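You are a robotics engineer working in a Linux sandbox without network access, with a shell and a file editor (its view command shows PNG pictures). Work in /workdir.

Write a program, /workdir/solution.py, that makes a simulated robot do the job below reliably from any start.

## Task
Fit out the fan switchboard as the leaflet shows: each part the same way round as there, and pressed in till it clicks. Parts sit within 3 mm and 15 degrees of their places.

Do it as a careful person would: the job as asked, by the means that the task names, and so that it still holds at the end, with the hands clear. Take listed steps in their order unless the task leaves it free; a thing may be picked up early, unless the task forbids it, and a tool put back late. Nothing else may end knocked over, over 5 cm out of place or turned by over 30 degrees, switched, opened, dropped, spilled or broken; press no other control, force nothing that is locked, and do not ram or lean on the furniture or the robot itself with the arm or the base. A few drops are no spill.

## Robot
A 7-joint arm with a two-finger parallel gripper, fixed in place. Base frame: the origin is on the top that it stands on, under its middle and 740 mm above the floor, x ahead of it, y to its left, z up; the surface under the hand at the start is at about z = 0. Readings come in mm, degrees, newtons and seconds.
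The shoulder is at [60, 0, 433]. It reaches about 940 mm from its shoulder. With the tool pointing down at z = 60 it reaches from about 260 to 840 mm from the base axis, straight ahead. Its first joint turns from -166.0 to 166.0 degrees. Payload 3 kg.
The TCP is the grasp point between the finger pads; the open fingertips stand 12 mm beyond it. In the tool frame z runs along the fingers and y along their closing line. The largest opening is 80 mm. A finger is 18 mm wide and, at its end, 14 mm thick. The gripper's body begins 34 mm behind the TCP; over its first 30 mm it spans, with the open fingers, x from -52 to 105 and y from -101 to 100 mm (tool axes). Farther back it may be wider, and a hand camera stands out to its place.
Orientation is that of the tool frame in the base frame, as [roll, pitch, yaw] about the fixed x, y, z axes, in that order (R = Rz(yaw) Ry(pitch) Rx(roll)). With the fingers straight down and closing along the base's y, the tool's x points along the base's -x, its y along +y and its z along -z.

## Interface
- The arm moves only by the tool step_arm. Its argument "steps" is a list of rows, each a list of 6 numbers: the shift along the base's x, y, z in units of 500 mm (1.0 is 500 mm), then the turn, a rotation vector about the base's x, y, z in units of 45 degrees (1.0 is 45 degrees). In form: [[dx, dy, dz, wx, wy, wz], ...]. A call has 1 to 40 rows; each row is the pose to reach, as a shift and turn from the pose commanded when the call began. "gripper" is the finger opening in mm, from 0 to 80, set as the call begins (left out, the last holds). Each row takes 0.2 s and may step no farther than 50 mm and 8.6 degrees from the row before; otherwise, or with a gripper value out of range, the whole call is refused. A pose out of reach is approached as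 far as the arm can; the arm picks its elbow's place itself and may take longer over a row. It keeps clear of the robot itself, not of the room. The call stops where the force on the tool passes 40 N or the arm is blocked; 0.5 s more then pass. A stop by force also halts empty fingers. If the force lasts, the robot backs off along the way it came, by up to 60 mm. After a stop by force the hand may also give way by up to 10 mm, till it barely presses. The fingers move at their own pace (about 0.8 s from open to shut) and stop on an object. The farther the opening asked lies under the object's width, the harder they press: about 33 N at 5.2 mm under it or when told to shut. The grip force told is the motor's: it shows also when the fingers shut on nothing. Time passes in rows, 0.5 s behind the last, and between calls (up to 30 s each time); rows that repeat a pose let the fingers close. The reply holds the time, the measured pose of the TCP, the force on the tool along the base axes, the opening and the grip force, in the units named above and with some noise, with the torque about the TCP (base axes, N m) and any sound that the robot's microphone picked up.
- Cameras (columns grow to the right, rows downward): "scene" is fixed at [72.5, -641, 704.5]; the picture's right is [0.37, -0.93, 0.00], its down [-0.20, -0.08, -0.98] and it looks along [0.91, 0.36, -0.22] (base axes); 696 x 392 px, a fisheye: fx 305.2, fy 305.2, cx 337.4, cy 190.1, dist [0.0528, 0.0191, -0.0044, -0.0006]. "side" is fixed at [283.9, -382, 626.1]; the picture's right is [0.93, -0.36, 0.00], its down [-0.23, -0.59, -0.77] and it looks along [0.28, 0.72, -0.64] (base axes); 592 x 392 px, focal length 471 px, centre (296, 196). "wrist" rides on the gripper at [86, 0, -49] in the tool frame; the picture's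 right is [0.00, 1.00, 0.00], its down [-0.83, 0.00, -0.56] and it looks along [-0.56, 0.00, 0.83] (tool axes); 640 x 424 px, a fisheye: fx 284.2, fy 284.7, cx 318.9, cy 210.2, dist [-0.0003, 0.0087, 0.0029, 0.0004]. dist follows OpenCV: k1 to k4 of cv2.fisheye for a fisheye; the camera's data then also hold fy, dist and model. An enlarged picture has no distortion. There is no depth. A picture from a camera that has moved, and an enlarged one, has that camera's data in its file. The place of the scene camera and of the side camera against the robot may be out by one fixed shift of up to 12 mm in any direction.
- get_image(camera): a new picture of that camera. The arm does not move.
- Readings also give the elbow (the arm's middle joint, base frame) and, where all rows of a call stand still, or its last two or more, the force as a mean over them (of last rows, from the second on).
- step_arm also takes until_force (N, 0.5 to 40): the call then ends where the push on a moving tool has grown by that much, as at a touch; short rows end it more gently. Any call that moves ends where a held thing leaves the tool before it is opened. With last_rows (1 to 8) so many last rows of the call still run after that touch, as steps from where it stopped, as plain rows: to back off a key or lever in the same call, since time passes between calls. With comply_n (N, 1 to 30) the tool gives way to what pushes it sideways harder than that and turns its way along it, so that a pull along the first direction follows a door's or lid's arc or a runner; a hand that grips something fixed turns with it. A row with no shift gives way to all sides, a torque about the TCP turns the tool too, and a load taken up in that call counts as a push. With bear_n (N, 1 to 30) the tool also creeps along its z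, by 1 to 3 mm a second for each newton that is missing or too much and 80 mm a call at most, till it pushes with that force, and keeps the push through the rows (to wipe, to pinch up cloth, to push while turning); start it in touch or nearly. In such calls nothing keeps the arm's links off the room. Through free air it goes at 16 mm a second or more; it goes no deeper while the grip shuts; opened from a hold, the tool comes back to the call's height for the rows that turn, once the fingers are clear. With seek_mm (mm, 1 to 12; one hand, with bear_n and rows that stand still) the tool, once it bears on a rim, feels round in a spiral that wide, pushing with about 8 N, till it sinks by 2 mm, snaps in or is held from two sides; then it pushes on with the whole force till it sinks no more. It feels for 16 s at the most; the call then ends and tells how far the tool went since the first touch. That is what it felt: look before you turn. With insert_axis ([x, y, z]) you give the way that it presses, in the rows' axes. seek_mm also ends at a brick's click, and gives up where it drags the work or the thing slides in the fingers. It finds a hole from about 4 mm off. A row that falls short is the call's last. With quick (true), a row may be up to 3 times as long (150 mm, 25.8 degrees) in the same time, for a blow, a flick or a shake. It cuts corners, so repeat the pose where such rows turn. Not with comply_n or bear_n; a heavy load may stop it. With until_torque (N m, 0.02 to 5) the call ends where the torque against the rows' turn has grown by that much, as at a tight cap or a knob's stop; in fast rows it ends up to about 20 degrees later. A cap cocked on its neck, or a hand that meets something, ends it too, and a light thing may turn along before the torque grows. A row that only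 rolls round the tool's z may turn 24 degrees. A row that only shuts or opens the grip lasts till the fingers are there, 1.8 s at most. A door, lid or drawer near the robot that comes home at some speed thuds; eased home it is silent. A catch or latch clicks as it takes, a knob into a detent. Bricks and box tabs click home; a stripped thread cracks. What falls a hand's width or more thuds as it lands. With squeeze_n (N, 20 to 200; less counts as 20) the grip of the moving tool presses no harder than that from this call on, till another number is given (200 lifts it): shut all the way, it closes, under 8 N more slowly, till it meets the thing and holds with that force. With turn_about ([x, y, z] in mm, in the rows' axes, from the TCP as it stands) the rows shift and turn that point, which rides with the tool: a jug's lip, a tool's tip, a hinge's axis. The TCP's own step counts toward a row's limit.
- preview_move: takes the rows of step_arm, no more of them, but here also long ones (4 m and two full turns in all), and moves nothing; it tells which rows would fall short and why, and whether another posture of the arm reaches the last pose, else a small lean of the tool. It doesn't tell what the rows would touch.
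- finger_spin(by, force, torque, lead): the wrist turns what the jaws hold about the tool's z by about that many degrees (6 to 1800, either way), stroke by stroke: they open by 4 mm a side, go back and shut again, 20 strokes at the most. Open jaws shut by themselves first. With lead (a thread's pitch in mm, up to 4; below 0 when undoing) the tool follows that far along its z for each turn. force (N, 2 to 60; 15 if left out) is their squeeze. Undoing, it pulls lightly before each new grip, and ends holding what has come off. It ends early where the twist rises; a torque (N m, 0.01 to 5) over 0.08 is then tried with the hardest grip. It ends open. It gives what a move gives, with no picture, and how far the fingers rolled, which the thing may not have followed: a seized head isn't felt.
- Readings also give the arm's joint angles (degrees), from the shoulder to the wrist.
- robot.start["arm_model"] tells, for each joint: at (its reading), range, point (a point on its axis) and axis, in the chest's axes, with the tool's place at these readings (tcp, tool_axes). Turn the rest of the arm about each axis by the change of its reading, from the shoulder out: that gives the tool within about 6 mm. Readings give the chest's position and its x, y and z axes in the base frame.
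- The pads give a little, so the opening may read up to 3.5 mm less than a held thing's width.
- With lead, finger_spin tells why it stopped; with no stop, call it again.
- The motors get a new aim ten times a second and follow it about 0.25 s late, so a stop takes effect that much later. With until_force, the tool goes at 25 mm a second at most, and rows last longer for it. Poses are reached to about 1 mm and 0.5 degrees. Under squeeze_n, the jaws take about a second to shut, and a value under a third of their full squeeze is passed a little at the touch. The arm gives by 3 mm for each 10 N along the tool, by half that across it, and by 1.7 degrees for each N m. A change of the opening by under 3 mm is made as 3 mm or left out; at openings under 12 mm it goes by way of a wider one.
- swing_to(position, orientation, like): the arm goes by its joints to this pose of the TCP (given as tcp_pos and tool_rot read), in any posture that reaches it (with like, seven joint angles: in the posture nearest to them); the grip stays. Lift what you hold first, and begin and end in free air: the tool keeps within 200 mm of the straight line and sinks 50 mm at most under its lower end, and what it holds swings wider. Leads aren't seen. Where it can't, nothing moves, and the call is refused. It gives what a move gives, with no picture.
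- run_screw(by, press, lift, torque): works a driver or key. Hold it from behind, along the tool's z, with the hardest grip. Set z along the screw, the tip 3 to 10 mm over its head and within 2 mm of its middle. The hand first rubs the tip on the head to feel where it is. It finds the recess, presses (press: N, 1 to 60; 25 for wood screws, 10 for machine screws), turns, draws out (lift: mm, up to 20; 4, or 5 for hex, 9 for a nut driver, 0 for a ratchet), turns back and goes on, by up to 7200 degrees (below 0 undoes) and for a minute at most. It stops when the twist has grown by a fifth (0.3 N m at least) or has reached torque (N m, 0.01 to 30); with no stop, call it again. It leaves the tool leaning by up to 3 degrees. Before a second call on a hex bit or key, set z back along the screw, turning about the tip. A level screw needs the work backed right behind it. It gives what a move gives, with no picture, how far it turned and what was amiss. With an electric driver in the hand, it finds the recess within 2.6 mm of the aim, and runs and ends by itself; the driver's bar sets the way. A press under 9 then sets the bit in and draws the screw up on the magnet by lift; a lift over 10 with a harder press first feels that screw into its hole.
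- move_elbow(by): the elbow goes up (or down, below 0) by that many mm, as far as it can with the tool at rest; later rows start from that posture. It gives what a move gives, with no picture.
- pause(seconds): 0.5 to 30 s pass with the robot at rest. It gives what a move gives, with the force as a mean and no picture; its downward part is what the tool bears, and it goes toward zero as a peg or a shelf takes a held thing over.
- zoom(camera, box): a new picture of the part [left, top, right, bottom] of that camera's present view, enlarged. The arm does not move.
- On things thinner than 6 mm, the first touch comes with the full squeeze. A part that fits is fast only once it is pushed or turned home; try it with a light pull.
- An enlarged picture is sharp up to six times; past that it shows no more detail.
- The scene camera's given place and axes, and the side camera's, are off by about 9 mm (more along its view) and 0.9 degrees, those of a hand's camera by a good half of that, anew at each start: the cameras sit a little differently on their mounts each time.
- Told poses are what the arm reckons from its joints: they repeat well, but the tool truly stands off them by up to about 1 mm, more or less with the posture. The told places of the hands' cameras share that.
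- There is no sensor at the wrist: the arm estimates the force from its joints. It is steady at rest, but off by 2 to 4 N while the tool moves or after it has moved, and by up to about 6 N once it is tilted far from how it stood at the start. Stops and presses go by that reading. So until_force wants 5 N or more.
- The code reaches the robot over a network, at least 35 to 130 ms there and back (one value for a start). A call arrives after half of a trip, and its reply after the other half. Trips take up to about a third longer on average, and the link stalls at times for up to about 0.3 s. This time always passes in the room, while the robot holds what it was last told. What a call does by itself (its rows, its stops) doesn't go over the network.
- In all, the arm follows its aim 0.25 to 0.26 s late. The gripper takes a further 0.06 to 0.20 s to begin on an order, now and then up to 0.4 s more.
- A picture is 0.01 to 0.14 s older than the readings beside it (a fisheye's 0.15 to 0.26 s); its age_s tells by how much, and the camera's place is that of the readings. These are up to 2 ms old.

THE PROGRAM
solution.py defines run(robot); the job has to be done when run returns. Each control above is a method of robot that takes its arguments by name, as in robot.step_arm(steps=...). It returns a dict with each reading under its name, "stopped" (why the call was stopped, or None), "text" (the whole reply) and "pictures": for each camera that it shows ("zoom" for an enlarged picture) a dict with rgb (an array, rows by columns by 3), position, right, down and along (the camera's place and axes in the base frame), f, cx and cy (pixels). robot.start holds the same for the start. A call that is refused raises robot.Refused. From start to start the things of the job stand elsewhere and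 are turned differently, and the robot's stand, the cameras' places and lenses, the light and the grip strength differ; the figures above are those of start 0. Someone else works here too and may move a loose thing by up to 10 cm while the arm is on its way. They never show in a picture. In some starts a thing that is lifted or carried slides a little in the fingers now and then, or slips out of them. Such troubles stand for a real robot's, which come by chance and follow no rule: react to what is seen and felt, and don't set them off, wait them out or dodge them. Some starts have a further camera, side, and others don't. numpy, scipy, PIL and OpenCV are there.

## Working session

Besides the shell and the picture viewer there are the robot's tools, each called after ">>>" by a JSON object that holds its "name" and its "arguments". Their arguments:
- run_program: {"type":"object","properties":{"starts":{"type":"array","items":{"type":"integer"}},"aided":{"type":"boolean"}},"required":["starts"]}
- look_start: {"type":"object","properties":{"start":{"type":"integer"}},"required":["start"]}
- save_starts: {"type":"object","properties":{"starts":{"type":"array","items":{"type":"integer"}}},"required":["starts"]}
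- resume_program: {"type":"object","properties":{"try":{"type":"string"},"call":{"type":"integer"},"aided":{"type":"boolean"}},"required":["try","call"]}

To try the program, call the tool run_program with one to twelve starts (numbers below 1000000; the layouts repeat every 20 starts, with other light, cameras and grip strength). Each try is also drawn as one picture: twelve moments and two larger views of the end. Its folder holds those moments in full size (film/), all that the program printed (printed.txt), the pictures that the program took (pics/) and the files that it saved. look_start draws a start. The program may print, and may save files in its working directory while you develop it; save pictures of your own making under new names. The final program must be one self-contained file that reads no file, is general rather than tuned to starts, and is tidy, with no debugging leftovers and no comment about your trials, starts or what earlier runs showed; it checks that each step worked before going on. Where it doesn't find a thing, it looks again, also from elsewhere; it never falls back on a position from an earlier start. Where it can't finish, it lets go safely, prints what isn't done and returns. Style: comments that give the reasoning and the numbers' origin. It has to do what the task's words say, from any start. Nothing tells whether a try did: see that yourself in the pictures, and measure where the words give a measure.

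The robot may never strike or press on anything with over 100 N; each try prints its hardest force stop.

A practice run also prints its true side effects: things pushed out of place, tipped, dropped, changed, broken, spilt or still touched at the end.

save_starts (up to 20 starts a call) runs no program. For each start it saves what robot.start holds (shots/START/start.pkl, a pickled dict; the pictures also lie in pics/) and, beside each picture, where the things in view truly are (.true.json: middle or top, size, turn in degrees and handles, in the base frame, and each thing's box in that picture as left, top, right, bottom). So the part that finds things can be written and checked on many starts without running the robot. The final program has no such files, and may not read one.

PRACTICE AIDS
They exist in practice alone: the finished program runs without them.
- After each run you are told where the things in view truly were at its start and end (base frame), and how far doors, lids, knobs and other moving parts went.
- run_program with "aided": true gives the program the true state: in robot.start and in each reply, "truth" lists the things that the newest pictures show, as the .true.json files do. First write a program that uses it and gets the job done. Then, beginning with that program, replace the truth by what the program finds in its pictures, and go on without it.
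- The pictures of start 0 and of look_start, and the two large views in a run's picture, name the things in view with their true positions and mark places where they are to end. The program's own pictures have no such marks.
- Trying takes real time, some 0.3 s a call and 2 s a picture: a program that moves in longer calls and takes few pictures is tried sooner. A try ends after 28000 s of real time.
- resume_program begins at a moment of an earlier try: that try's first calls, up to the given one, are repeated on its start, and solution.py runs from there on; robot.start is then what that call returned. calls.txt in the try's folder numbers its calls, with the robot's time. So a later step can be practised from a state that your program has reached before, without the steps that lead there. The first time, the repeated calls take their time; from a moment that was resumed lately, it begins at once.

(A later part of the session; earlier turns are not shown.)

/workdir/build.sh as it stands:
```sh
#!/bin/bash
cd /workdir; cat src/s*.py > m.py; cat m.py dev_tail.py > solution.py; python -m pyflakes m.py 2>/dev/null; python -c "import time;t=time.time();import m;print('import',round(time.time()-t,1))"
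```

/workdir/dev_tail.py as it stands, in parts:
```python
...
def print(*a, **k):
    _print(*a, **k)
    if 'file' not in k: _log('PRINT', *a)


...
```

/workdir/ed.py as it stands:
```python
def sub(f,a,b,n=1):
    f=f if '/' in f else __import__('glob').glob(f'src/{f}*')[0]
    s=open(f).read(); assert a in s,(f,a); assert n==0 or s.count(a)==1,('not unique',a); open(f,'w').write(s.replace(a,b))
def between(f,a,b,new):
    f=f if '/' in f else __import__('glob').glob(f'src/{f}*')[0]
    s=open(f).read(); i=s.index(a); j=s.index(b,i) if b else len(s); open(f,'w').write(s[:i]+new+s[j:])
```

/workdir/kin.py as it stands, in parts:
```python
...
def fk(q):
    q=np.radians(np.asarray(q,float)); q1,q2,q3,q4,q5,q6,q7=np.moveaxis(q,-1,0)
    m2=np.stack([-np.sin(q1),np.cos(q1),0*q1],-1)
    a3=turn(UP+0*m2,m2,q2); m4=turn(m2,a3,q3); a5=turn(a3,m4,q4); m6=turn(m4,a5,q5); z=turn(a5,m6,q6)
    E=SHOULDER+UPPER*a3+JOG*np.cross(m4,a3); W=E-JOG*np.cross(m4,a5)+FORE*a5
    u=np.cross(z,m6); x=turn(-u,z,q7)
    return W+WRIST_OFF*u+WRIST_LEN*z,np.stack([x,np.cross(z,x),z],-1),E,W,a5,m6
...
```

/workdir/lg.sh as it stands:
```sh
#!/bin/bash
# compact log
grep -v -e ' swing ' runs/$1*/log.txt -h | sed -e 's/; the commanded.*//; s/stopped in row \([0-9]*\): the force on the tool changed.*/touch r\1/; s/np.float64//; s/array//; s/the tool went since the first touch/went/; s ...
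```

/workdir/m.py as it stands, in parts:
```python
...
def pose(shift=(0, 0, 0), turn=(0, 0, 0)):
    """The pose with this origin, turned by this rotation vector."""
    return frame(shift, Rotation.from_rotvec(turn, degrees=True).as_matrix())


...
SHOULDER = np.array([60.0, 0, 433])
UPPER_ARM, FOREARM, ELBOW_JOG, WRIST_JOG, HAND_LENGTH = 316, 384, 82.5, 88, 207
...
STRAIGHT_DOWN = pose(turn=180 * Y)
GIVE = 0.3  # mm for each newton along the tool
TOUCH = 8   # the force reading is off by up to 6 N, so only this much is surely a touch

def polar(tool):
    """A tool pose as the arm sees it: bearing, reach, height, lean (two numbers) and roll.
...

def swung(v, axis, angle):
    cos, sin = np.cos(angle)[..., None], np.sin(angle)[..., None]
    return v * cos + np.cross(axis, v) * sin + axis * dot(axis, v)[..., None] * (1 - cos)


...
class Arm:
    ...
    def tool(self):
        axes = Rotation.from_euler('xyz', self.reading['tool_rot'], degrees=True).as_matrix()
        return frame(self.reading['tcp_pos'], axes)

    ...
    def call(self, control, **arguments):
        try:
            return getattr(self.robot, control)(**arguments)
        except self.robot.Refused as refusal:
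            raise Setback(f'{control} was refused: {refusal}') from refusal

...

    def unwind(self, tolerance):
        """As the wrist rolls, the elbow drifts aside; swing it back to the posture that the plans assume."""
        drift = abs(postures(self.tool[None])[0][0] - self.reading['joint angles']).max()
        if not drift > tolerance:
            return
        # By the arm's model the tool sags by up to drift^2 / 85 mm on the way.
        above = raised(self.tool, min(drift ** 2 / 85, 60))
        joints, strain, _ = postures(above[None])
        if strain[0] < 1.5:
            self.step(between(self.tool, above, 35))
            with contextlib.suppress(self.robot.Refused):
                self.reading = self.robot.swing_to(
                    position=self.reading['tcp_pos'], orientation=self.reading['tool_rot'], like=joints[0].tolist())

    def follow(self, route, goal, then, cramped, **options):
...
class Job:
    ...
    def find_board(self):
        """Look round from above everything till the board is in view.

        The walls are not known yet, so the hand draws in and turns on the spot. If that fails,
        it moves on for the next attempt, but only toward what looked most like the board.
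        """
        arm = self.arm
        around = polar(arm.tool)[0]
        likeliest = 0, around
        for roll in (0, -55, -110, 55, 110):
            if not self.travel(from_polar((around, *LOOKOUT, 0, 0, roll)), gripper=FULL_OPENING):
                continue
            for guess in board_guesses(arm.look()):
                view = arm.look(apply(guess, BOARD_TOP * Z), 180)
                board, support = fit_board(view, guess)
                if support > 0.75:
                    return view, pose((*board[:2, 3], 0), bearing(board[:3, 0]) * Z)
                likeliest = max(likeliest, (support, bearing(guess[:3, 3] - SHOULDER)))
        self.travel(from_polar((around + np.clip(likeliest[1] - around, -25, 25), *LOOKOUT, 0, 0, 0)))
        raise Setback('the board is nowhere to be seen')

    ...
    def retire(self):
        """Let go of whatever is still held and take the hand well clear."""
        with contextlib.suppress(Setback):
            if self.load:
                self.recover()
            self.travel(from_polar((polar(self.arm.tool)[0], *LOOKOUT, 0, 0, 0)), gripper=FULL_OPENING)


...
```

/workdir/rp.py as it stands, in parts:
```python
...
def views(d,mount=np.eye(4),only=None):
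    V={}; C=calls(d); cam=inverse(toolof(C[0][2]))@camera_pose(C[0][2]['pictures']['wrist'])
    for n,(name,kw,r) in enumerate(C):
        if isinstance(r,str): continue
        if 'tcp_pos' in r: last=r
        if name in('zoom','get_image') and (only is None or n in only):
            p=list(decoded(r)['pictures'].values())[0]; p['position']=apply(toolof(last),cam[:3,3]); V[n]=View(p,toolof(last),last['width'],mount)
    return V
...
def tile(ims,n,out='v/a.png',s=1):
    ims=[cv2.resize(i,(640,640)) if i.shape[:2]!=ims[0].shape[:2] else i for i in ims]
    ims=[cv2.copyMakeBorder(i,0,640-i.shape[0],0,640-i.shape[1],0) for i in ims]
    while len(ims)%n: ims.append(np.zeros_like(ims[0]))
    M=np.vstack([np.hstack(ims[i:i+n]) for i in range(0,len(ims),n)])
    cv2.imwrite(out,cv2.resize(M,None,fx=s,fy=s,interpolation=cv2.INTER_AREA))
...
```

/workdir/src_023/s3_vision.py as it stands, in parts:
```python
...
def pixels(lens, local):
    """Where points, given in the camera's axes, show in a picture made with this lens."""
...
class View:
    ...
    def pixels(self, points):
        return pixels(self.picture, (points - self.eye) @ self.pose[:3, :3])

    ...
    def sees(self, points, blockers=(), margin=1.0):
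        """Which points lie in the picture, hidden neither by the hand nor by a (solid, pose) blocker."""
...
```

```bash
cd /workdir && cat > p10.py <<'EOF'
from ed import *
sub('s4', '''def swung(v, axis, angle):''', '''def tool_at(joints):
    """The tool's pose at these joint angles."""
    offsets = [SHOULDER, 0 * Z, UPPER_ARM * Z, ELBOW_JOG * X,
               FOREARM * Z - ELBOW_JOG * X, 0 * Z, HAND_LENGTH * Z - WRIST_JOG * X]
    return np.linalg.multi_dot([pose(offset, angle * axis) for offset, angle, axis in zip(offsets, joints, (Z, Y) * 4)])


def swung(v, axis, angle):''')
sub('s4', '''    def unwind(self, tolerance):''', '''    def swing(self, tool, joints):
        self.reading = self.call(
            'swing_to', position=tool[:3, 3].tolist(), like=[float(angle) for angle in joints],
            orientation=Rotation.from_matrix(tool[:3, :3]).as_euler('xyz', degrees=True).tolist())

    def unhook(self):
        """Free a forearm that reaches round the far side of the robot's camera mast, at (-160, 170) and 980 tall.

        The arm unfolds away from the mast, stands up straight, turns to the front and comes down there.
        """
        q1, q2, q3, q4, *wrist = self.reading['joint angles']
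        if polar(self.tool)[0] > MAST_SIDE and self.reading['elbow'][0] < -80:
            for joints in ((q1, q2, q3, q4 - 40, *wrist), (q1, -25, q3, 40, 0, 70, 0),
                           (70, -25, 0, 40, 0, 70, 0), (70, -20, 0, 110, 0, 60, 0)):
                self.swing(tool_at(joints), joints)

    def unwind(self, tolerance):''')
sub('s4', '''            with contextlib.suppress(self.robot.Refused):
                self.reading = self.robot.swing_to(
                    position=self.reading['tcp_pos'], orientation=self.reading['tool_rot'], like=joints[0].tolist())
''', '''            with contextlib.suppress(Setback):
                self.swing(self.tool, joints[0])
''')
sub('s4', '''GIVE = 0.3  # mm for each newton along the tool
TOUCH = 8   # the force reading is off by up to 6 N, so only this much is surely a touch''',
'''MAST_SIDE = 90  # past this bearing the arm comes near the camera mast on its own stand
GIVE = 0.3      # mm for each newton along the tool
TOUCH = 8       # the force reading is off by up to 6 N, so only this much is surely a touch''')
sub('s7', '''        around = polar(arm.tool)[0]
        likeliest''', '''        arm.unhook()
        around = min(polar(arm.tool)[0], MAST_SIDE)
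        likeliest''')
EOF
python p10.py; ./build.sh; awk 'length>120' m.py; python - <<'EOF'
from m import *
import kin
q=[48,-48,76,158,60,56,74]; T=tool_at(q); p,R,*_=kin.fk(q); print(abs(T[:3,3]-p).max(),abs(T[:3,:3]-R).max())
EOF
./lg.sh 025_start9 220 | head -14
```

```text
import 0.5
1.7053025658242404e-13 7.771561172376096e-16
 scan 41 [250. 160.] + ['white socket [234. 183. 14.] up1.0', 'grey dimmer [260. 99. 11.] up0.1'] - []
 scan 41 [123. -24.] + [] - []
 scan 47 [ 300. -201.] + ['blue regulator knob [442. -98. 8.] up1.0', 'black dimmer knob [ 235. -125. 8.] up1.0'] - []
 scan 53 [462. -52.] + ['green fuse carrier [625. 96. 8.] up-0.0'] - []
 scan 57 [618. 103.] + ['white switch [710. 234. 11.] up0.1', 'white switch [741. 89. 11.] up0.1'] - []
 scan 61 [780. 266.] + ['white switch [704. 369. 11.] up0.1'] - []
 scan 67 [589. 457.] + ['ivory fuse holder [585. 512. 11.] up0.1', 'red indicator [584. 328. 11.] up0.1'] - []
 scan 71 [406. 315.] + ['white switch [448. 333. 11.] up0.1'] - []
survey 71 [448.2 117.5 0. ] up1.00 y-45 mount [10. -1.7 -4.7] [-0.1 -0.7 0.2] 11 parts leaflet [ 613.1 -144.8 0. ] up1.00 y-45
PRINT Not fitted: white switch, white switch, white switch, white switch, red indicator, ivory fuse holder, green fuse carrier, cream fan regulator, grey dimmer, white socket, black dimmer knob, blue regulator knob.
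PRINT calls 74 cpu 17
```

>>> {"name": "run_program", "arguments": {"starts": [197,463,237,217,403,297]}}

```text
start 197: the program ran to its end; ended at 126 s after 69 calls; force stops 0; side effects: none; picture: runs/031_start197/film.png
truly, at the start (base frame, mm): white switch module middle [59.0, 533.0, 11.0], turned -124.0 degrees; white switch module middle [242.0, 697.0, 11.0], turned 137.0 degrees; white switch module middle [151.0, 627.0, 11.0], turned -82.0 degrees; white switch module middle [321.0, 668.0, 11.0], turned 114.0 degrees; red indicator module middle [328.0, 761.0, 11.0], turned 152.0 degrees; ivory fuse holder middle [85.0, 742.0, 11.0], turned -146.0 degrees; cream fan regulator middle [219.0, 240.0, 20.0], turned -93.0 degrees; grey dimmer module middle [296.0, 178.0, 11.0], turned 168.0 degrees; white socket module middle [55.0, 306.0, 15.0], turned -28.0 degrees; green fuse carrier middle [246.0, 775.0, 8.0], turned 93.0 degrees; blue regulator knob middle [440.0, 125.0, 8.0], turned 129.0 degrees; black dimmer knob middle [44.0, 382.0, 8.0], turned 61.0 degrees; fan switchboard middle [233.0, 450.0, 23.0], turned -90.0 degrees
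truly, at the end (base frame, mm): white switch module middle [59.0, 533.0, 11.0], turned -124.0 degrees; white switch module middle [242.0, 697.0, 11.0], turned 137.0 degrees; white switch module middle [151.0, 627.0, 11.0], turned -82.0 degrees; white switch module middle [321.0, 668.0, 11.0], turned 114.0 degrees; red indicator module middle [328.0, 761.0, 11.0], turned 152.0 degrees; ivory fuse holder middle [85.0, 742.0, 11.0], turned -146.0 degrees; cream fan regulator middle [219.0, 240.0, 20.0], turned -93.0 degrees; grey dimmer module middle [296.0, 178.0, 11.0], turned 168.0 degrees; white socket module middle [55.0, 306.0, 15.0], turned -28.0 degrees; green fuse carrier middle [246.0, 775.0, 8.0], turned 93.0 degrees; blue regulator knob middle [440.0, 125.0, 8.0], turned 129.0 degrees; black dimmer knob middle [44.0, 382.0, 8.0], turned 61.0 degrees; fan switchboard middle [233.0, 450.0, 23.0], turned -90.0 degrees
survey only: 12 parts, lost []
Not fitted: white switch, white switch, white switch, white switch, red indicator, ivory fuse holder, green fuse carrier, cream fan regulator, grey dimmer, white socket, black dimmer knob, blue regulator knob.
calls 69 cpu 23

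start 463: the program ran to its end; ended at 132 s after 71 calls; force stops 0; side effects: none; picture: runs/031_start463/film.png
truly, at the start (base frame, mm): white switch module middle [363.0, 641.0, 11.0], turned 94.0 degrees; white switch module middle [50.0, 580.0, 11.0], turned -164.0 degrees; white switch module middle [375.0, 696.0, 11.0], turned -87.0 degrees; white switch module middle [238.0, 728.0, 11.0], turned 144.0 degrees; red indicator module middle [487.0, 710.0, 11.0], turned 26.0 degrees; ivory fuse holder middle [271.0, 611.0, 11.0], turned 31.0 degrees; cream fan regulator middle [410.0, 311.0, 20.0], turned -18.0 degrees; grey dimmer module middle [137.0, 391.0, 11.0], turned -24.0 degrees; white socket module middle [327.0, 269.0, 15.0], turned -120.0 degrees; green fuse carrier middle [158.0, 794.0, 8.0], turned 34.0 degrees; blue regulator knob middle [153.0, 257.0, 8.0], turned 77.0 degrees; black dimmer knob middle [176.0, 91.0, 8.0], turned -70.0 degrees
truly, at the end (base frame, mm): white switch module middle [363.0, 641.0, 11.0], turned 94.0 degrees; white switch module middle [50.0, 580.0, 11.0], turned -164.0 degrees; white switch module middle [375.0, 696.0, 11.0], turned -87.0 degrees; white switch module middle [238.0, 728.0, 11.0], turned 144.0 degrees; red indicator module middle [487.0, 710.0, 11.0], turned 26.0 degrees; ivory fuse holder middle [271.0, 611.0, 11.0], turned 31.0 degrees; cream fan regulator middle [410.0, 311.0, 20.0], turned -18.0 degrees; grey dimmer module middle [137.0, 391.0, 11.0], turned -24.0 degrees; white socket module middle [327.0, 269.0, 15.0], turned -120.0 degrees; green fuse carrier middle [158.0, 794.0, 8.0], turned 34.0 degrees; blue regulator knob middle [153.0, 257.0, 8.0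], turned 77.0 degrees; black dimmer knob middle [176.0, 91.0, 8.0], turned -70.0 degrees; fan switchboard middle [283.0, 450.0, 23.0], turned -90.0 degrees
survey only: 12 parts, lost []
Not fitted: white switch, white switch, white switch, white switch, red indicator, ivory fuse holder, green fuse carrier, cream fan regulator, grey dimmer, white socket, black dimmer knob, blue regulator knob.
calls 71 cpu 23

start 237: the program ran to its end; ended at 130 s after 79 calls; force stops 0; side effects: none; picture: runs/031_start237/film.png
truly, at the start (base frame, mm): white switch module middle [59.0, 533.0, 11.0], turned -124.0 degrees; white switch module middle [242.0, 697.0, 11.0], turned 137.0 degrees; white switch module middle [151.0, 627.0, 11.0], turned -82.0 degrees; white switch module middle [321.0, 668.0, 11.0], turned 114.0 degrees; red indicator module middle [328.0, 761.0, 11.0], turned 152.0 degrees; ivory fuse holder middle [85.0, 742.0, 11.0], turned -146.0 degrees; cream fan regulator middle [219.0, 240.0, 20.0], turned -93.0 degrees; grey dimmer module middle [296.0, 178.0, 11.0], turned 168.0 degrees; white socket module middle [55.0, 306.0, 15.0], turned -28.0 degrees; green fuse carrier middle [246.0, 775.0, 8.0], turned 93.0 degrees; blue regulator knob middle [440.0, 125.0, 8.0], turned 129.0 degrees; black dimmer knob middle [44.0, 382.0, 8.0], turned 61.0 degrees
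truly, at the end (base frame, mm): white switch module middle [59.0, 533.0, 11.0], turned -124.0 degrees; white switch module middle [242.0, 697.0, 11.0], turned 137.0 degrees; white switch module middle [151.0, 627.0, 11.0], turned -82.0 degrees; white switch module middle [321.0, 668.0, 11.0], turned 114.0 degrees; red indicator module middle [328.0, 761.0, 11.0], turned 152.0 degrees; ivory fuse holder middle [85.0, 742.0, 11.0], turned -146.0 degrees; cream fan regulator middle [219.0, 240.0, 20.0], turned -93.0 degrees; grey dimmer module middle [296.0, 178.0, 11.0], turned 168.0 degrees; white socket module middle [55.0, 306.0, 15.0], turned -28.0 degrees; green fuse carrier middle [246.0, 775.0, 8.0], turned 93.0 degrees; blue regulator knob middle [440.0, 125.0, 8.0], turned 129.0 degrees; black dimmer knob middle [44.0, 382.0, 8.0], turned 61.0 degrees; fan switchboard middle [233.0, 450.0, 23.0], turned -90.0 degrees
survey only: 12 parts, lost []
Not fitted: white switch, white switch, white switch, white switch, red indicator, ivory fuse holder, green fuse carrier, cream fan regulator, grey dimmer, white socket, black dimmer knob, blue regulator knob.
calls 79 cpu 20

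start 217: the program ran to its end; ended at 135 s after 79 calls; force stops 0; side effects: none; picture: runs/031_start217/film.png
truly, at the start (base frame, mm): white switch module middle [59.0, 533.0, 11.0], turned -124.0 degrees; white switch module middle [242.0, 697.0, 11.0], turned 137.0 degrees; white switch module middle [151.0, 627.0, 11.0], turned -82.0 degrees; white switch module middle [321.0, 668.0, 11.0], turned 114.0 degrees; red indicator module middle [328.0, 761.0, 11.0], turned 152.0 degrees; ivory fuse holder middle [85.0, 742.0, 11.0], turned -146.0 degrees; cream fan regulator middle [219.0, 240.0, 20.0], turned -93.0 degrees; grey dimmer module middle [296.0, 178.0, 11.0], turned 168.0 degrees; white socket module middle [55.0, 306.0, 15.0], turned -28.0 degrees; green fuse carrier middle [246.0, 775.0, 8.0], turned 93.0 degrees; blue regulator knob middle [440.0, 125.0, 8.0], turned 129.0 degrees; black dimmer knob middle [44.0, 382.0, 8.0], turned 61.0 degrees
truly, at the end (base frame, mm): white switch module middle [59.0, 533.0, 11.0], turned -124.0 degrees; white switch module middle [242.0, 697.0, 11.0], turned 137.0 degrees; white switch module middle [151.0, 627.0, 11.0], turned -82.0 degrees; white switch module middle [321.0, 668.0, 11.0], turned 114.0 degrees; red indicator module middle [328.0, 761.0, 11.0], turned 152.0 degrees; ivory fuse holder middle [85.0, 742.0, 11.0], turned -146.0 degrees; cream fan regulator middle [219.0, 240.0, 20.0], turned -93.0 degrees; grey dimmer module middle [296.0, 178.0, 11.0], turned 168.0 degrees; white socket module middle [55.0, 306.0, 15.0], turned -28.0 degrees; green fuse carrier middle [246.0, 775.0, 8.0], turned 93.0 degrees; blue regulator knob middle [440.0, 125.0, 8.0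], turned 129.0 degrees; black dimmer knob middle [44.0, 382.0, 8.0], turned 61.0 degrees; fan switchboard middle [233.0, 450.0, 23.0], turned -90.0 degrees
survey only: 12 parts, lost []
Not fitted: white switch, white switch, white switch, white switch, red indicator, ivory fuse holder, green fuse carrier, cream fan regulator, grey dimmer, white socket, black dimmer knob, blue regulator knob.
calls 79 cpu 20

start 403: the program ran to its end; ended at 147 s after 83 calls; force stops 0; side effects: none; picture: runs/031_start403/film.png
truly, at the start (base frame, mm): white switch module middle [363.0, 641.0, 11.0], turned 94.0 degrees; white switch module middle [50.0, 580.0, 11.0], turned -164.0 degrees; white switch module middle [375.0, 696.0, 11.0], turned -87.0 degrees; white switch module middle [238.0, 728.0, 11.0], turned 144.0 degrees; red indicator module middle [487.0, 710.0, 11.0], turned 26.0 degrees; ivory fuse holder middle [271.0, 611.0, 11.0], turned 31.0 degrees; cream fan regulator middle [410.0, 311.0, 20.0], turned -18.0 degrees; grey dimmer module middle [137.0, 391.0, 11.0], turned -24.0 degrees; white socket module middle [327.0, 269.0, 15.0], turned -120.0 degrees; green fuse carrier middle [158.0, 794.0, 8.0], turned 34.0 degrees; blue regulator knob middle [153.0, 257.0, 8.0], turned 77.0 degrees; black dimmer knob middle [176.0, 91.0, 8.0], turned -70.0 degrees
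truly, at the end (base frame, mm): white switch module middle [363.0, 641.0, 11.0], turned 94.0 degrees; white switch module middle [50.0, 580.0, 11.0], turned -164.0 degrees; white switch module middle [375.0, 696.0, 11.0], turned -87.0 degrees; white switch module middle [238.0, 728.0, 11.0], turned 144.0 degrees; red indicator module middle [487.0, 710.0, 11.0], turned 26.0 degrees; ivory fuse holder middle [271.0, 611.0, 11.0], turned 31.0 degrees; cream fan regulator middle [410.0, 311.0, 20.0], turned -18.0 degrees; grey dimmer module middle [137.0, 391.0, 11.0], turned -24.0 degrees; white socket module middle [327.0, 269.0, 15.0], turned -120.0 degrees; green fuse carrier middle [158.0, 794.0, 8.0], turned 34.0 degrees; blue regulator knob middle [153.0, 257.0, 8.0], turned 77.0 degrees; black dimmer knob middle [176.0, 91.0, 8.0], turned -70.0 degrees; fan switchboard middle [283.0, 450.0, 23.0], turned -90.0 degrees
survey only: 12 parts, lost []
Not fitted: white switch, white switch, white switch, white switch, red indicator, ivory fuse holder, green fuse carrier, cream fan regulator, grey dimmer, white socket, black dimmer knob, blue regulator knob.
calls 83 cpu 22

start 297: the program ran to its end; ended at 135 s after 81 calls; force stops 0; side effects: none; picture: runs/031_start297/film.png
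truly, at the start (base frame, mm): white switch module middle [59.0, 533.0, 11.0], turned -124.0 degrees; white switch module middle [242.0, 697.0, 11.0], turned 137.0 degrees; white switch module middle [151.0, 627.0, 11.0], turned -82.0 degrees; white switch module middle [321.0, 668.0, 11.0], turned 114.0 degrees; red indicator module middle [328.0, 761.0, 11.0], turned 152.0 degrees; ivory fuse holder middle [85.0, 742.0, 11.0], turned -146.0 degrees; cream fan regulator middle [219.0, 240.0, 20.0], turned -93.0 degrees; grey dimmer module middle [296.0, 178.0, 11.0], turned 168.0 degrees; white socket module middle [55.0, 306.0, 15.0], turned -28.0 degrees; green fuse carrier middle [246.0, 775.0, 8.0], turned 93.0 degrees; blue regulator knob middle [440.0, 125.0, 8.0], turned 129.0 degrees; black dimmer knob middle [44.0, 382.0, 8.0], turned 61.0 degrees; fan switchboard middle [233.0, 450.0, 23.0], turned -90.0 degrees
truly, at the end (base frame, mm): white switch module middle [59.0, 533.0, 11.0], turned -124.0 degrees; white switch module middle [242.0, 697.0, 11.0], turned 137.0 degrees; white switch module middle [151.0, 627.0, 11.0], turned -82.0 degrees; white switch module middle [321.0, 668.0, 11.0], turned 114.0 degrees; red indicator module middle [328.0, 761.0, 11.0], turned 152.0 degrees; ivory fuse holder middle [85.0, 742.0, 11.0], turned -146.0 degrees; cream fan regulator middle [219.0, 240.0, 20.0], turned -93.0 degrees; grey dimmer module middle [296.0, 178.0, 11.0], turned 168.0 degrees; white socket module middle [55.0, 306.0, 15.0], turned -28.0 degrees; green fuse carrier middle [246.0, 775.0, 8.0], turned 93.0 degrees; blue regulator knob middle [440.0, 125.0, 8.0], turned 129.0 degrees; black dimmer knob middle [44.0, 382.0, 8.0], turned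 61.0 degrees; fan switchboard middle [233.0, 450.0, 23.0], turned -90.0 degrees
survey only: 12 parts, lost []
Not fitted: white switch, white switch, white switch, white switch, red indicator, ivory fuse holder, green fuse carrier, cream fan regulator, grey dimmer, white socket, black dimmer knob, blue regulator knob.
calls 81 cpu 23
```

```bash
cd /workdir && grep -n "^def locate" -B1 -A62 src/s3_vision.py | sed -n 1,110p; python - <<'EOF'
from rp import *
mount=pose((10,-1.7,-4.7),(-0.1,-0.7,0.2))
V=views('025_start9',mount); print(list(V))
ims=[]
for n,v in V.items():
    if n>30 and v.sees(np.array([[311,264,20.]]))[0]:
        u=v.pixels(np.array([311,264,20.])); im=v.picture['rgb'][:,:,::-1].copy(); cv2.circle(im,tuple(map(int,u)),60,(0,255,255),1); ims.append(im); print(n,u)
tile(ims[:3],3,s=0.66)
EOF
```

```text
312-
313:def locate(view, kinds, spot, reach, blockers=(), expected=None):
314-    """The part, of one of these kinds, that rests within reach of the spot: its kind and pose, or None.
315-
316-    Every way of lying is painted at every heading and slid over the colours; the best few are then
317-    judged by their edges as well.
318-    """
319-    area = Patch(view, spot + 12 * Z, 1.25, blockers, ('table',) if spot[2] < 20 else ('table', 'wood'))
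320-    guesses = []
321-    for kind in kinds:
322-        if area.shows(kind.solids[:2][-1].colour, reach + kind.radius):
323-            for down in kind.downs:
324-                standing = abs(down[2]) > 0.999
325-                if kind.round:
326-                    # A knob's colours hardly tell which way it lies, so it gets a guess for every 60 degrees.
327-                    sectors = [[0]] if standing else np.arange(0, 180, 15).reshape(3, -1)
328-                else:
329-                    sectors = [range(0, 180 if standing else 360, 15)]
330-                for yaws in sectors:
331-                    slid = (area.slide(kind.solids, kind.resting(down, spot, yaw), reach) for yaw in yaws)
332-                    guesses.append((*max(slid, key=lambda guess: guess[0]), kind))
333-    guesses.sort(key=lambda guess: -guess[0])
334-    best, best_rating = None, 0
335-    for score, share, T, kind in guesses[:6]:
336-        if share > 0.3 and score > 0.7 * guesses[0][0]:
337-            # A switch's rocker slopes, so its edges differ from its twin's.
338-            twins = kind.twins(T) if kind is SWITCH else [T]
339-            T, support = max((settle(view, kind, twin, blockers) for twin in twins), key=lambda fit: fit[1])
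340-            score, share, _ = area.slide(kind.solids, T, 0)
341-            # Parts seldom lie on their face, and in shade white passes for grey.
342-            rating = score * support * (0.8 if T[2, 2] < -0.5 else 1) * (1.25 if kind is expected else 1)
343-            # A part stands free; what runs on past the outline belongs to something larger.
344-            free = area.backdrop_shares(kind.solids, T)[1] > 0.55
345-            if free and share > 0.45 and support > 0.55 and rating > best_rating:
346-                best, best_rating = (kind, T), rating
347-    return best
348-
349-
350-def leanings(kind):
351-    """Poses about the part's middle, some 25 degrees apart, that cover every way in which it may lean."""
352-    rises = np.linspace(1, -1, 64)
353-    axes = heading(np.arange(64) * 137.5) * np.sqrt(1 - rises ** 2)[:, None] + rises[:, None] * Z  # a sunflower spiral
354-    return [pose(turn=tipping(Z, axis)) @ pose(turn=spin * Z) @ pose(-kind.middle)
355-            for axis in axes for spin in range(0, kind.turns[1], 30)]
356-
357-
358:def locate_fallen(view, kind, spot, reach, blockers, scenery):
359-    """The pose of a part that may lean any way, on a rim, in a hole or on other parts; None if it is not seen.
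360-
361-    Its middle is sought at about the spot's height. `scenery` lists the known things round it, as (solids, pose).
362-    """
363-    # The first round only finds the place, since a part looks turned when seen from another angle.
364-    for reach in (reach, 15):
365-        area = Patch(view, spot, (reach + 50) / 64, blockers, ('table', 'wood'))
366-        for solids, T in scenery:
367-            area.expect(solids, T)
368-        if not any(area.shows(solid.colour, reach + kind.radius) for solid in kind.solids[:2]):
369-            return None
370-        guesses = sorted((area.slide(kind.solids, pose(spot) @ T, reach) for T in leanings(kind)),
371-                         key=lambda guess: -guess[0])
372-        spot = apply(guesses[0][2], kind.middle)
373-    # The best guesses climb to their best colour match and are then judged by their edges as well.
374-    fits = []
375-    for guess in guesses[:12]:
376-        for step in (12, 6, 3):
377-            middle = apply(guess[2], kind.middle)
378-            turned = [pose(middle, step * axis) @ pose(-middle) @ guess[2] for axis in (X, -X, Y, -Y, Z, -Z)]
379-            guess = max([guess] + [area.slide(kind.solids, T, 5) for T in turned], key=lambda guess: guess[0])
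380-        T = guess[2]
381-        for spread in ((1.5, 1.5, 20, 12, 12, 12), (3, 3, 20, 4, 4, 4)):
382-            middle = apply(T, kind.middle)
383-            sight = pose(middle, tipping(Z, unit(view.eye - middle)))
384-            T, support = fit_edges(view, kind.solids, T, spread, sight, blockers)
385-        score, share, _ = area.slide(kind.solids, T, 0)
386-        fits.append((score * support ** 2, share, support, T))
387-    _, share, support, T = max(fits, key=lambda fit: fit[0])
388-    return T if share > 0.25 and support > 0.6 else None
389-
390-
391-def board_guesses(view):
392-    """Rough poses of brown boxes of the board's size in a wide picture, the likeliest first."""
393-    grid = level_grid(BOARD_TOP * Z, 250, 8)
394-    brown = (misfit(view.shades(grid), 'wood') < 0.5) & view.sees(grid) & (norm(grid) < 900)
395-    density = cv2.blur(brown.astype(np.float32), (21, 21))
396-    guesses = []
397-    while density.max() > 0.3 and len(guesses) < 4:
398-        spot = grid[np.unravel_index(density.argmax(), density.shape)]
399-        density[norm(grid - spot) < 180] = 0
400-        area = Patch(view, spot, 4)
401-        guesses.append(max((area.slide([BOX], pose(spot - BOARD_TOP * Z, yaw * Z), 100) for yaw in range(0, 180, 5)),
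402-                           key=lambda guess: guess[0]))
403-    return [T for _, share, T in sorted(guesses, key=lambda guess: -guess[0]) if share > 0.25]
404-
405-
406-def fit_board(view, guess):
407-    """The board's pose from a rough one that may be half a turn off; the holes tell which way round."""
408-    fits = []
409-    for turn in HALF_TURNS:
410-        T, _ = fit_edges(view, BOARD_LINES, guess @ pose(turn=turn * Z), (25, 25, 1, 0.2, 0.2, 8))
411-        fits.append(fit_edges(view, BOARD_LINES, T, (8, 8, 20, 1, 1, 1)))
412-    return max(fits, key=lambda fit: fit[1])
413-
414-
415-def calibrate(views, board, mount):
416-    """The camera's mounting error and the board's pose that make all views of the board agree.
417-
418-    The told mount is off by some 5 mm and half a degree, more than a hole's lead-in forgives.
419-    The board's size and height are known and views from different sides show the rest.
420-    """
[6, 7, 13, 14, 22, 32, 36, 41, 47, 53, 57, 61, 67, 71]
36 [613.89 301.55]
41 [153.5  210.13]
53 [497.75 634.71]
71 [474.47 227.06]
```

View /workdir/v/a.png

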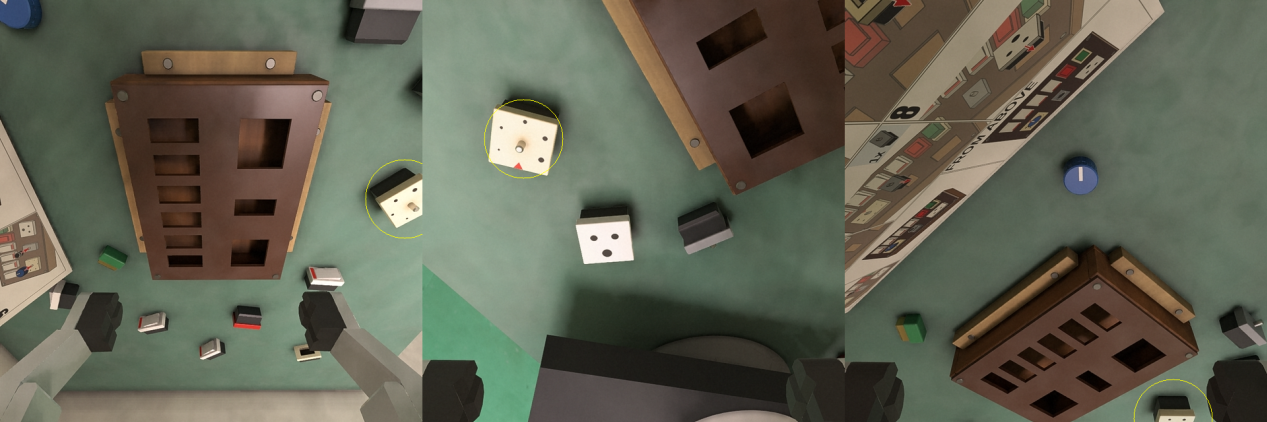

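```bash
cd /workdir; ls; wc -l src/*.py; cat stop.txt; cat build.sh; cat dev_tail.py | head -80
```

```text
base.py
build.sh
dev_tail.py
drops.txt
e1.py
e10.py
e11.py
e12.py
e13.py
e2.py
e20.py
e21.py
e22.py
e23.py
e24.py
e25.py
e26.py
e27.py
e28.py
e29.py
e3.py
e30.py
e31.py
e32.py
e33.py
e34.py
e35.py
e4.py
e5.py
e6.py
e7.py
e8.py
e9.py
ed.py
fitlib.py
geo.py
kin.py
lay.py
lg.sh
m.py
o1.txt
o2.txt
old
p1.py
p10.py
p2.py
p3.py
p4.py
p5.py
p6.py
p7.py
p8.py
p9.py
pics
plan_a.txt
plan_b.txt
rp.py
runs
shapes_fit.py
sheet.py
shots
sm.py
solution.py
src
src_015
src_017
src_020
src_021
src_022
src_023
start0
stop.txt
t1.py
t2.py
t2a.txt
t2b.txt
t_board.py
t_col.py
t_hand.py
t_marks.py
t_plan.py
t_route.py
t_scan.py
t_sh.py
tr.py
tr_a.txt
tr_b.txt
v
views.pkl
zchk.py
   175 src/s1_geometry.py
   135 src/s2_models.py
   462 src/s3_vision.py
   241 src/s4_arm.py
   339 src/s5_bench.py
   192 src/s6_plan.py
   439 src/s7_job.py
  1983 total
#!/bin/bash
cd /workdir; cat src/s*.py > m.py; cat m.py dev_tail.py > solution.py; python -m pyflakes m.py 2>/dev/null; python -c "import time;t=time.time();import m;print('import',round(time.time()-t,1))"


# ---- development only: record all calls for replay, trace, checkpoint
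import pickle as _pickle, time as _time, traceback as _tb, zlib as _zlib, os as _os, sys as _sys
_run = run
np.set_printoptions(suppress=True, precision=1, linewidth=200)
_logf = None
def _log(*a):
    if _logf: print(*a, file=_logf, flush=True)
_print = print
def print(*a, **k):
    _print(*a, **k)
    if 'file' not in k: _log('PRINT', *a)


class _Recorder:
    def __init__(self, robot):
        self.r, self.Refused, self.start = robot, robot.Refused, robot.start
        self.f = open('calls.pkl', 'wb'); self.n = 0
        self.dump('start', {}, robot.start)

    def dump(self, name, kw, reply):
        if isinstance(reply, dict):
            reply = dict(reply)
            reply['pictures'] = {k: dict(p, rgb=cv2.imencode('.png', p['rgb'])[1]) for k, p in (reply.get('pictures') or {}).items() if k in ('wrist', 'zoom')}
        _pickle.dump((name, kw, reply), self.f); self.f.flush()

    def __getattr__(self, name):
        def call(**kw):
            self.n += 1
            try:
                reply = getattr(self.r, name)(**kw)
            except self.Refused as e:
                self.dump(name, kw, str(e)); _log('      REFUSED', self.n, name, e); raise
            self.dump(name, kw, reply)
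            if name == 'preview_move' and 'fall short' in reply['text']:
                _log('      PREVIEW', self.n, reply['text'][reply['text'].find('('):][:160].replace('\n', ' '))
            if name == 'swing_to': _log('      swing', self.n)
            if reply.get('stopped') or 'heard' in reply['text'] or 'bear_n' in kw:
                _log('      call', self.n, 't', reply.get('clock'), {k: v for k, v in kw.items() if k != 'steps'}, reply.get('tcp_pos'), 'F', reply.get('wrist_force'), 'w', reply.get('width'),
                      '|'.join(l[:90] for l in reply['text'].split('\n') if l.startswith(('heard', 'stopped', 'the tool'))))
            return reply
        return call


_R = None
def _pp(T): return f'{T[:3, 3]} up{T[2, 2]:.2f} y{bearing(T[:3, 1]):.0f}'
def _dd(a, b):
    D = inverse(a) @ b
    return f'{D[:3, 3]} {turn_of(D)}'
def _wrap(cls, name, before=None, after=None):
    if not hasattr(cls, name): return
    f = getattr(cls, name)
    def g(self, *a, **k):
        s = before(self, *a, **k) if before else None
        try: r = f(self, *a, **k)
        except Setback as e:
            if not getattr(e, 'logged', 0): _log('   SETBACK', _R.n, 'in', name, e); e.logged = 1
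            raise
        if after: after(self, r, s, *a, **k)
        return r
    setattr(cls, name, g)
_sup = []
_fe = fit_edges
def fit_edges(*a, **k):
    r = _fe(*a, **k); _sup.append(round(float(r[1]), 2)); del _sup[:-5]; return r
def _state(j):
    b = j.bench
    P = lambda p: (KINDS.index(p.kind), {k: v for k, v in p.__dict__.items() if k != 'kind'})
    return dict(mount=j.arm.mount, camera=j.arm.camera, board=b.board, leaflet=b.leaflet, bare=b.bare, clutter=b.clutter, loose=[P(p) for p in b.loose], fitted={s: P(p) for s, p in b.fitted.items()})
def _restore(j, S):
    def P(e):
        p = Piece(KINDS[e[0]], None); p.__dict__.update(e[1]); return p
    b = j.bench; j.arm.mount = S['mount']; j.arm.camera = S['camera']; b.furnish(S['board'], S['leaflet']); b.bare, b.clutter = S['bare'], S['clutter']
    b.loose = [P(e) for e in S['loose']]; b.fitted = {s: P(e) for s, e in S['fitted'].items()}
def _adv(j, piece, step):
    if _logf: open(f'ck_{_R.n:04d}.z', 'wb').write(_zlib.compress(_pickle.dumps(_state(j)), 1))
    _log(f'== {_R.n} t{j.arm.reading["clock"]:.0f} step {step} {piece.kind.name} {_pp(piece.pose)}')
_wrap(Job, 'advance', _adv)
_wrap(Job, 'survey', None, lambda j, r, s: _log('survey', _R.n, _pp(j.bench.board), 'mount', _dd(np.eye(4), j.arm.mount), len(j.bench.loose), 'parts', 'leaflet', _pp(j.bench.leaflet @ pose((0, 96.5, 0)))))
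```

```bash
cd /workdir; cat src/s0*.py src/s1*.py | head -420
```

```text
"""Fit out the fan switchboard as its leaflet shows.

Only the wrist camera is used. The board is found first and serves to calibrate
that camera; then the bench is searched for the parts. A part that lies on its
side is stood up on a free spot, taken again from above, lined up with its seat
in one picture that shows both, and pressed in till it clicks.

Lengths are in mm, angles in degrees, forces in N. A pose is a 4 x 4 matrix, in
the robot's base frame unless said otherwise.
"""
import contextlib
import itertools
from collections import Counter

import cv2
import numpy as np
from scipy import fft, ndimage
from scipy.spatial import ConvexHull
from scipy.spatial.transform import Rotation


class Setback(Exception):
    """A step did not work out; the caller looks again and tries anew."""


class Slip(Setback):
    """The part has slid in the fingers, or out of them."""


# ---------------------------------------------------------------- geometry

X, Y, Z = np.eye(3)


def dot(a, b):
    return np.sum(a * b, -1)


def norm(v):
    return np.linalg.norm(v, axis=-1)


def unit(v):
    v = np.asarray(v, float)
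    return v / np.maximum(norm(v), 1e-12)[..., None]


def heading(degrees):
    """The level unit vector (or vectors) at this bearing."""
    a = np.radians(degrees)
    return np.stack([np.cos(a), np.sin(a), 0 * a], -1)


def bearing(v):
    return np.degrees(np.arctan2(v[..., 1], v[..., 0]))


def wrap(degrees):
    return (degrees + 180) % 360 - 180


def frame(origin, axes):
    T = np.eye(4)
    T[:3, :3], T[:3, 3] = axes, origin
    return T


def pose(shift=(0, 0, 0), turn=(0, 0, 0)):
    """The pose with this origin, turned by this rotation vector."""
    return frame(shift, Rotation.from_rotvec(turn, degrees=True).as_matrix())


def turn_of(T):
    return Rotation.from_matrix(T[..., :3, :3]).as_rotvec(degrees=True)


def inverse(T):
    return np.linalg.inv(T)


def apply(T, points):
    return points @ np.swapaxes(T[..., :3, :3], -1, -2) + (T[:3, 3] if T.ndim == 2 else T[:, None, :3, 3])


def raised(T, height):
    return pose(height * Z) @ T


def difference(a, b):
    """The shift and the rotation vector that lead from pose a to pose b."""
    return b[:3, 3] - a[:3, 3], turn_of(b @ inverse(a))


def tipping(a, b):
    """The shortest rotation vector that turns direction a into direction b."""
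    axis = np.cross(a, b)
    angle = np.degrees(np.arctan2(norm(axis), a @ b))
    return (unit(axis) if norm(axis) > 1e-9 else Y) * angle


class Solid:
    """A convex body of one colour: the hull of `core`, rounded off by `fillet`."""

    def __init__(self, core, colour=None, fillet=0.0):
        core = np.array(core, float)
        self.core, self.colour, self.fillet = core, colour, fillet
        low, high = core.min(0), core.max(0)
        self.corners = core + fillet * (2 * core - low - high) / (high - low)
        self.span = low[2] - fillet, high[2] + fillet
        hull = ConvexHull(core)
        self.volume = hull.volume
        self.planes = np.unique(hull.equations.round(5), axis=0)
        self.faces = []
        for plane in self.planes:
            face = self.corners[abs(core @ plane[:3] + plane[3]) < 0.01]
            spokes = face - face.mean(0)
            angles = np.arctan2(np.cross(spokes[0], spokes) @ plane[:3], spokes @ spokes[0])
            self.faces.append(face[np.argsort(angles)])
        normals = hull.equations[:, :3]
        self.edges = np.array([
            (core[triangle[k - 1]], core[triangle[k - 2]], normals[i], normals[j])
            for i, triangle in enumerate(hull.simplices) for k, j in enumerate(hull.neighbors[i])
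            if j > i and normals[i] @ normals[j] < 0.9999])

    def shifted(self, by):
        return Solid(self.core + by, self.colour, self.fillet)

    def hides(self, points, eye, margin=0.0):
        """Whether the sight line from the eye to each point runs through the solid."""
        outside = points @ self.planes[:, :3].T + self.planes[:, 3] - 0.7 * self.fillet - margin + 0.02
        rate = (eye - points) @ self.planes[:, :3].T
        crossing = -outside / np.where(rate == 0, 1e-9, rate)
        return np.where(rate < 0, crossing, 0).max(1).clip(0) < np.where(rate >= 0, crossing, 1).min(1)


def block(width, length, bottom, top, colour=None, fillet=0.0, at=(0, 0)):
    return Solid([(at[0] + a * (width / 2 - fillet), at[1] + b * (length / 2 - fillet), z)
                  for a in (-1, 1) for b in (-1, 1) for z in (bottom + fillet, top - fillet)], colour, fillet)


def plug(width, length, height, chamfer, chamfer_height, colour):
    """A block whose lower edges are chamfered, to lead it into its hole."""
    return Solid([(a * (width / 2 - inset), b * (length / 2 - inset), z) for a in (-1, 1) for b in (-1, 1)
                  for inset, z in ((chamfer, 0), (0, chamfer_height), (0, height))], colour)


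def drum(diameter, bottom, top, colour=None, fillet=0.0, at=(0, 0), sides=24):
    ring = heading(np.arange(sides) * 360 / sides) * (diameter / 2 - fillet)
    return Solid([(at[0] + x, at[1] + y, z) for x, y, _ in ring for z in (bottom + fillet, top - fillet)],
                 colour, fillet)


def outline(solids, eye, spacing):
    """Points on the outlines and sharp creases that the eye sees, and the ways across those lines."""
    points, across = [], []
    for solid in solids:
        start, end, left, right = solid.edges.transpose(1, 0, 2)
        sight = unit(eye - start)
        left_seen, right_seen = dot(left, sight) > 0, dot(right, sight) > 0
        crease = left_seen & (dot(left, right) < 0.85) & (solid.fillet < 0.4)
        side = np.cross(end - start, sight)
        counts = np.maximum(1, norm(side) // spacing).astype(int) * ((left_seen != right_seen) | crease)
        edge = np.repeat(np.arange(len(counts)), counts)
        along = (np.arange(len(edge)) - (np.cumsum(counts) - counts)[edge] + 0.5) / counts[edge]
        outward = (unit(side) * np.where(dot(side, left + right) > 0, 1, -1)[:, None])[edge]
        spots = start[edge] + (end - start)[edge] * along[:, None] + solid.fillet * outward
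        seen = np.ones(len(edge), bool)
        for other in solids:
            if other is not solid:
                seen &= ~other.hides(spots, eye)
        points.append(spots[seen])
        across.append(outward[seen])
    return np.vstack(points), np.vstack(across)

cat: 'src/s0*.py': No such file or directory
```

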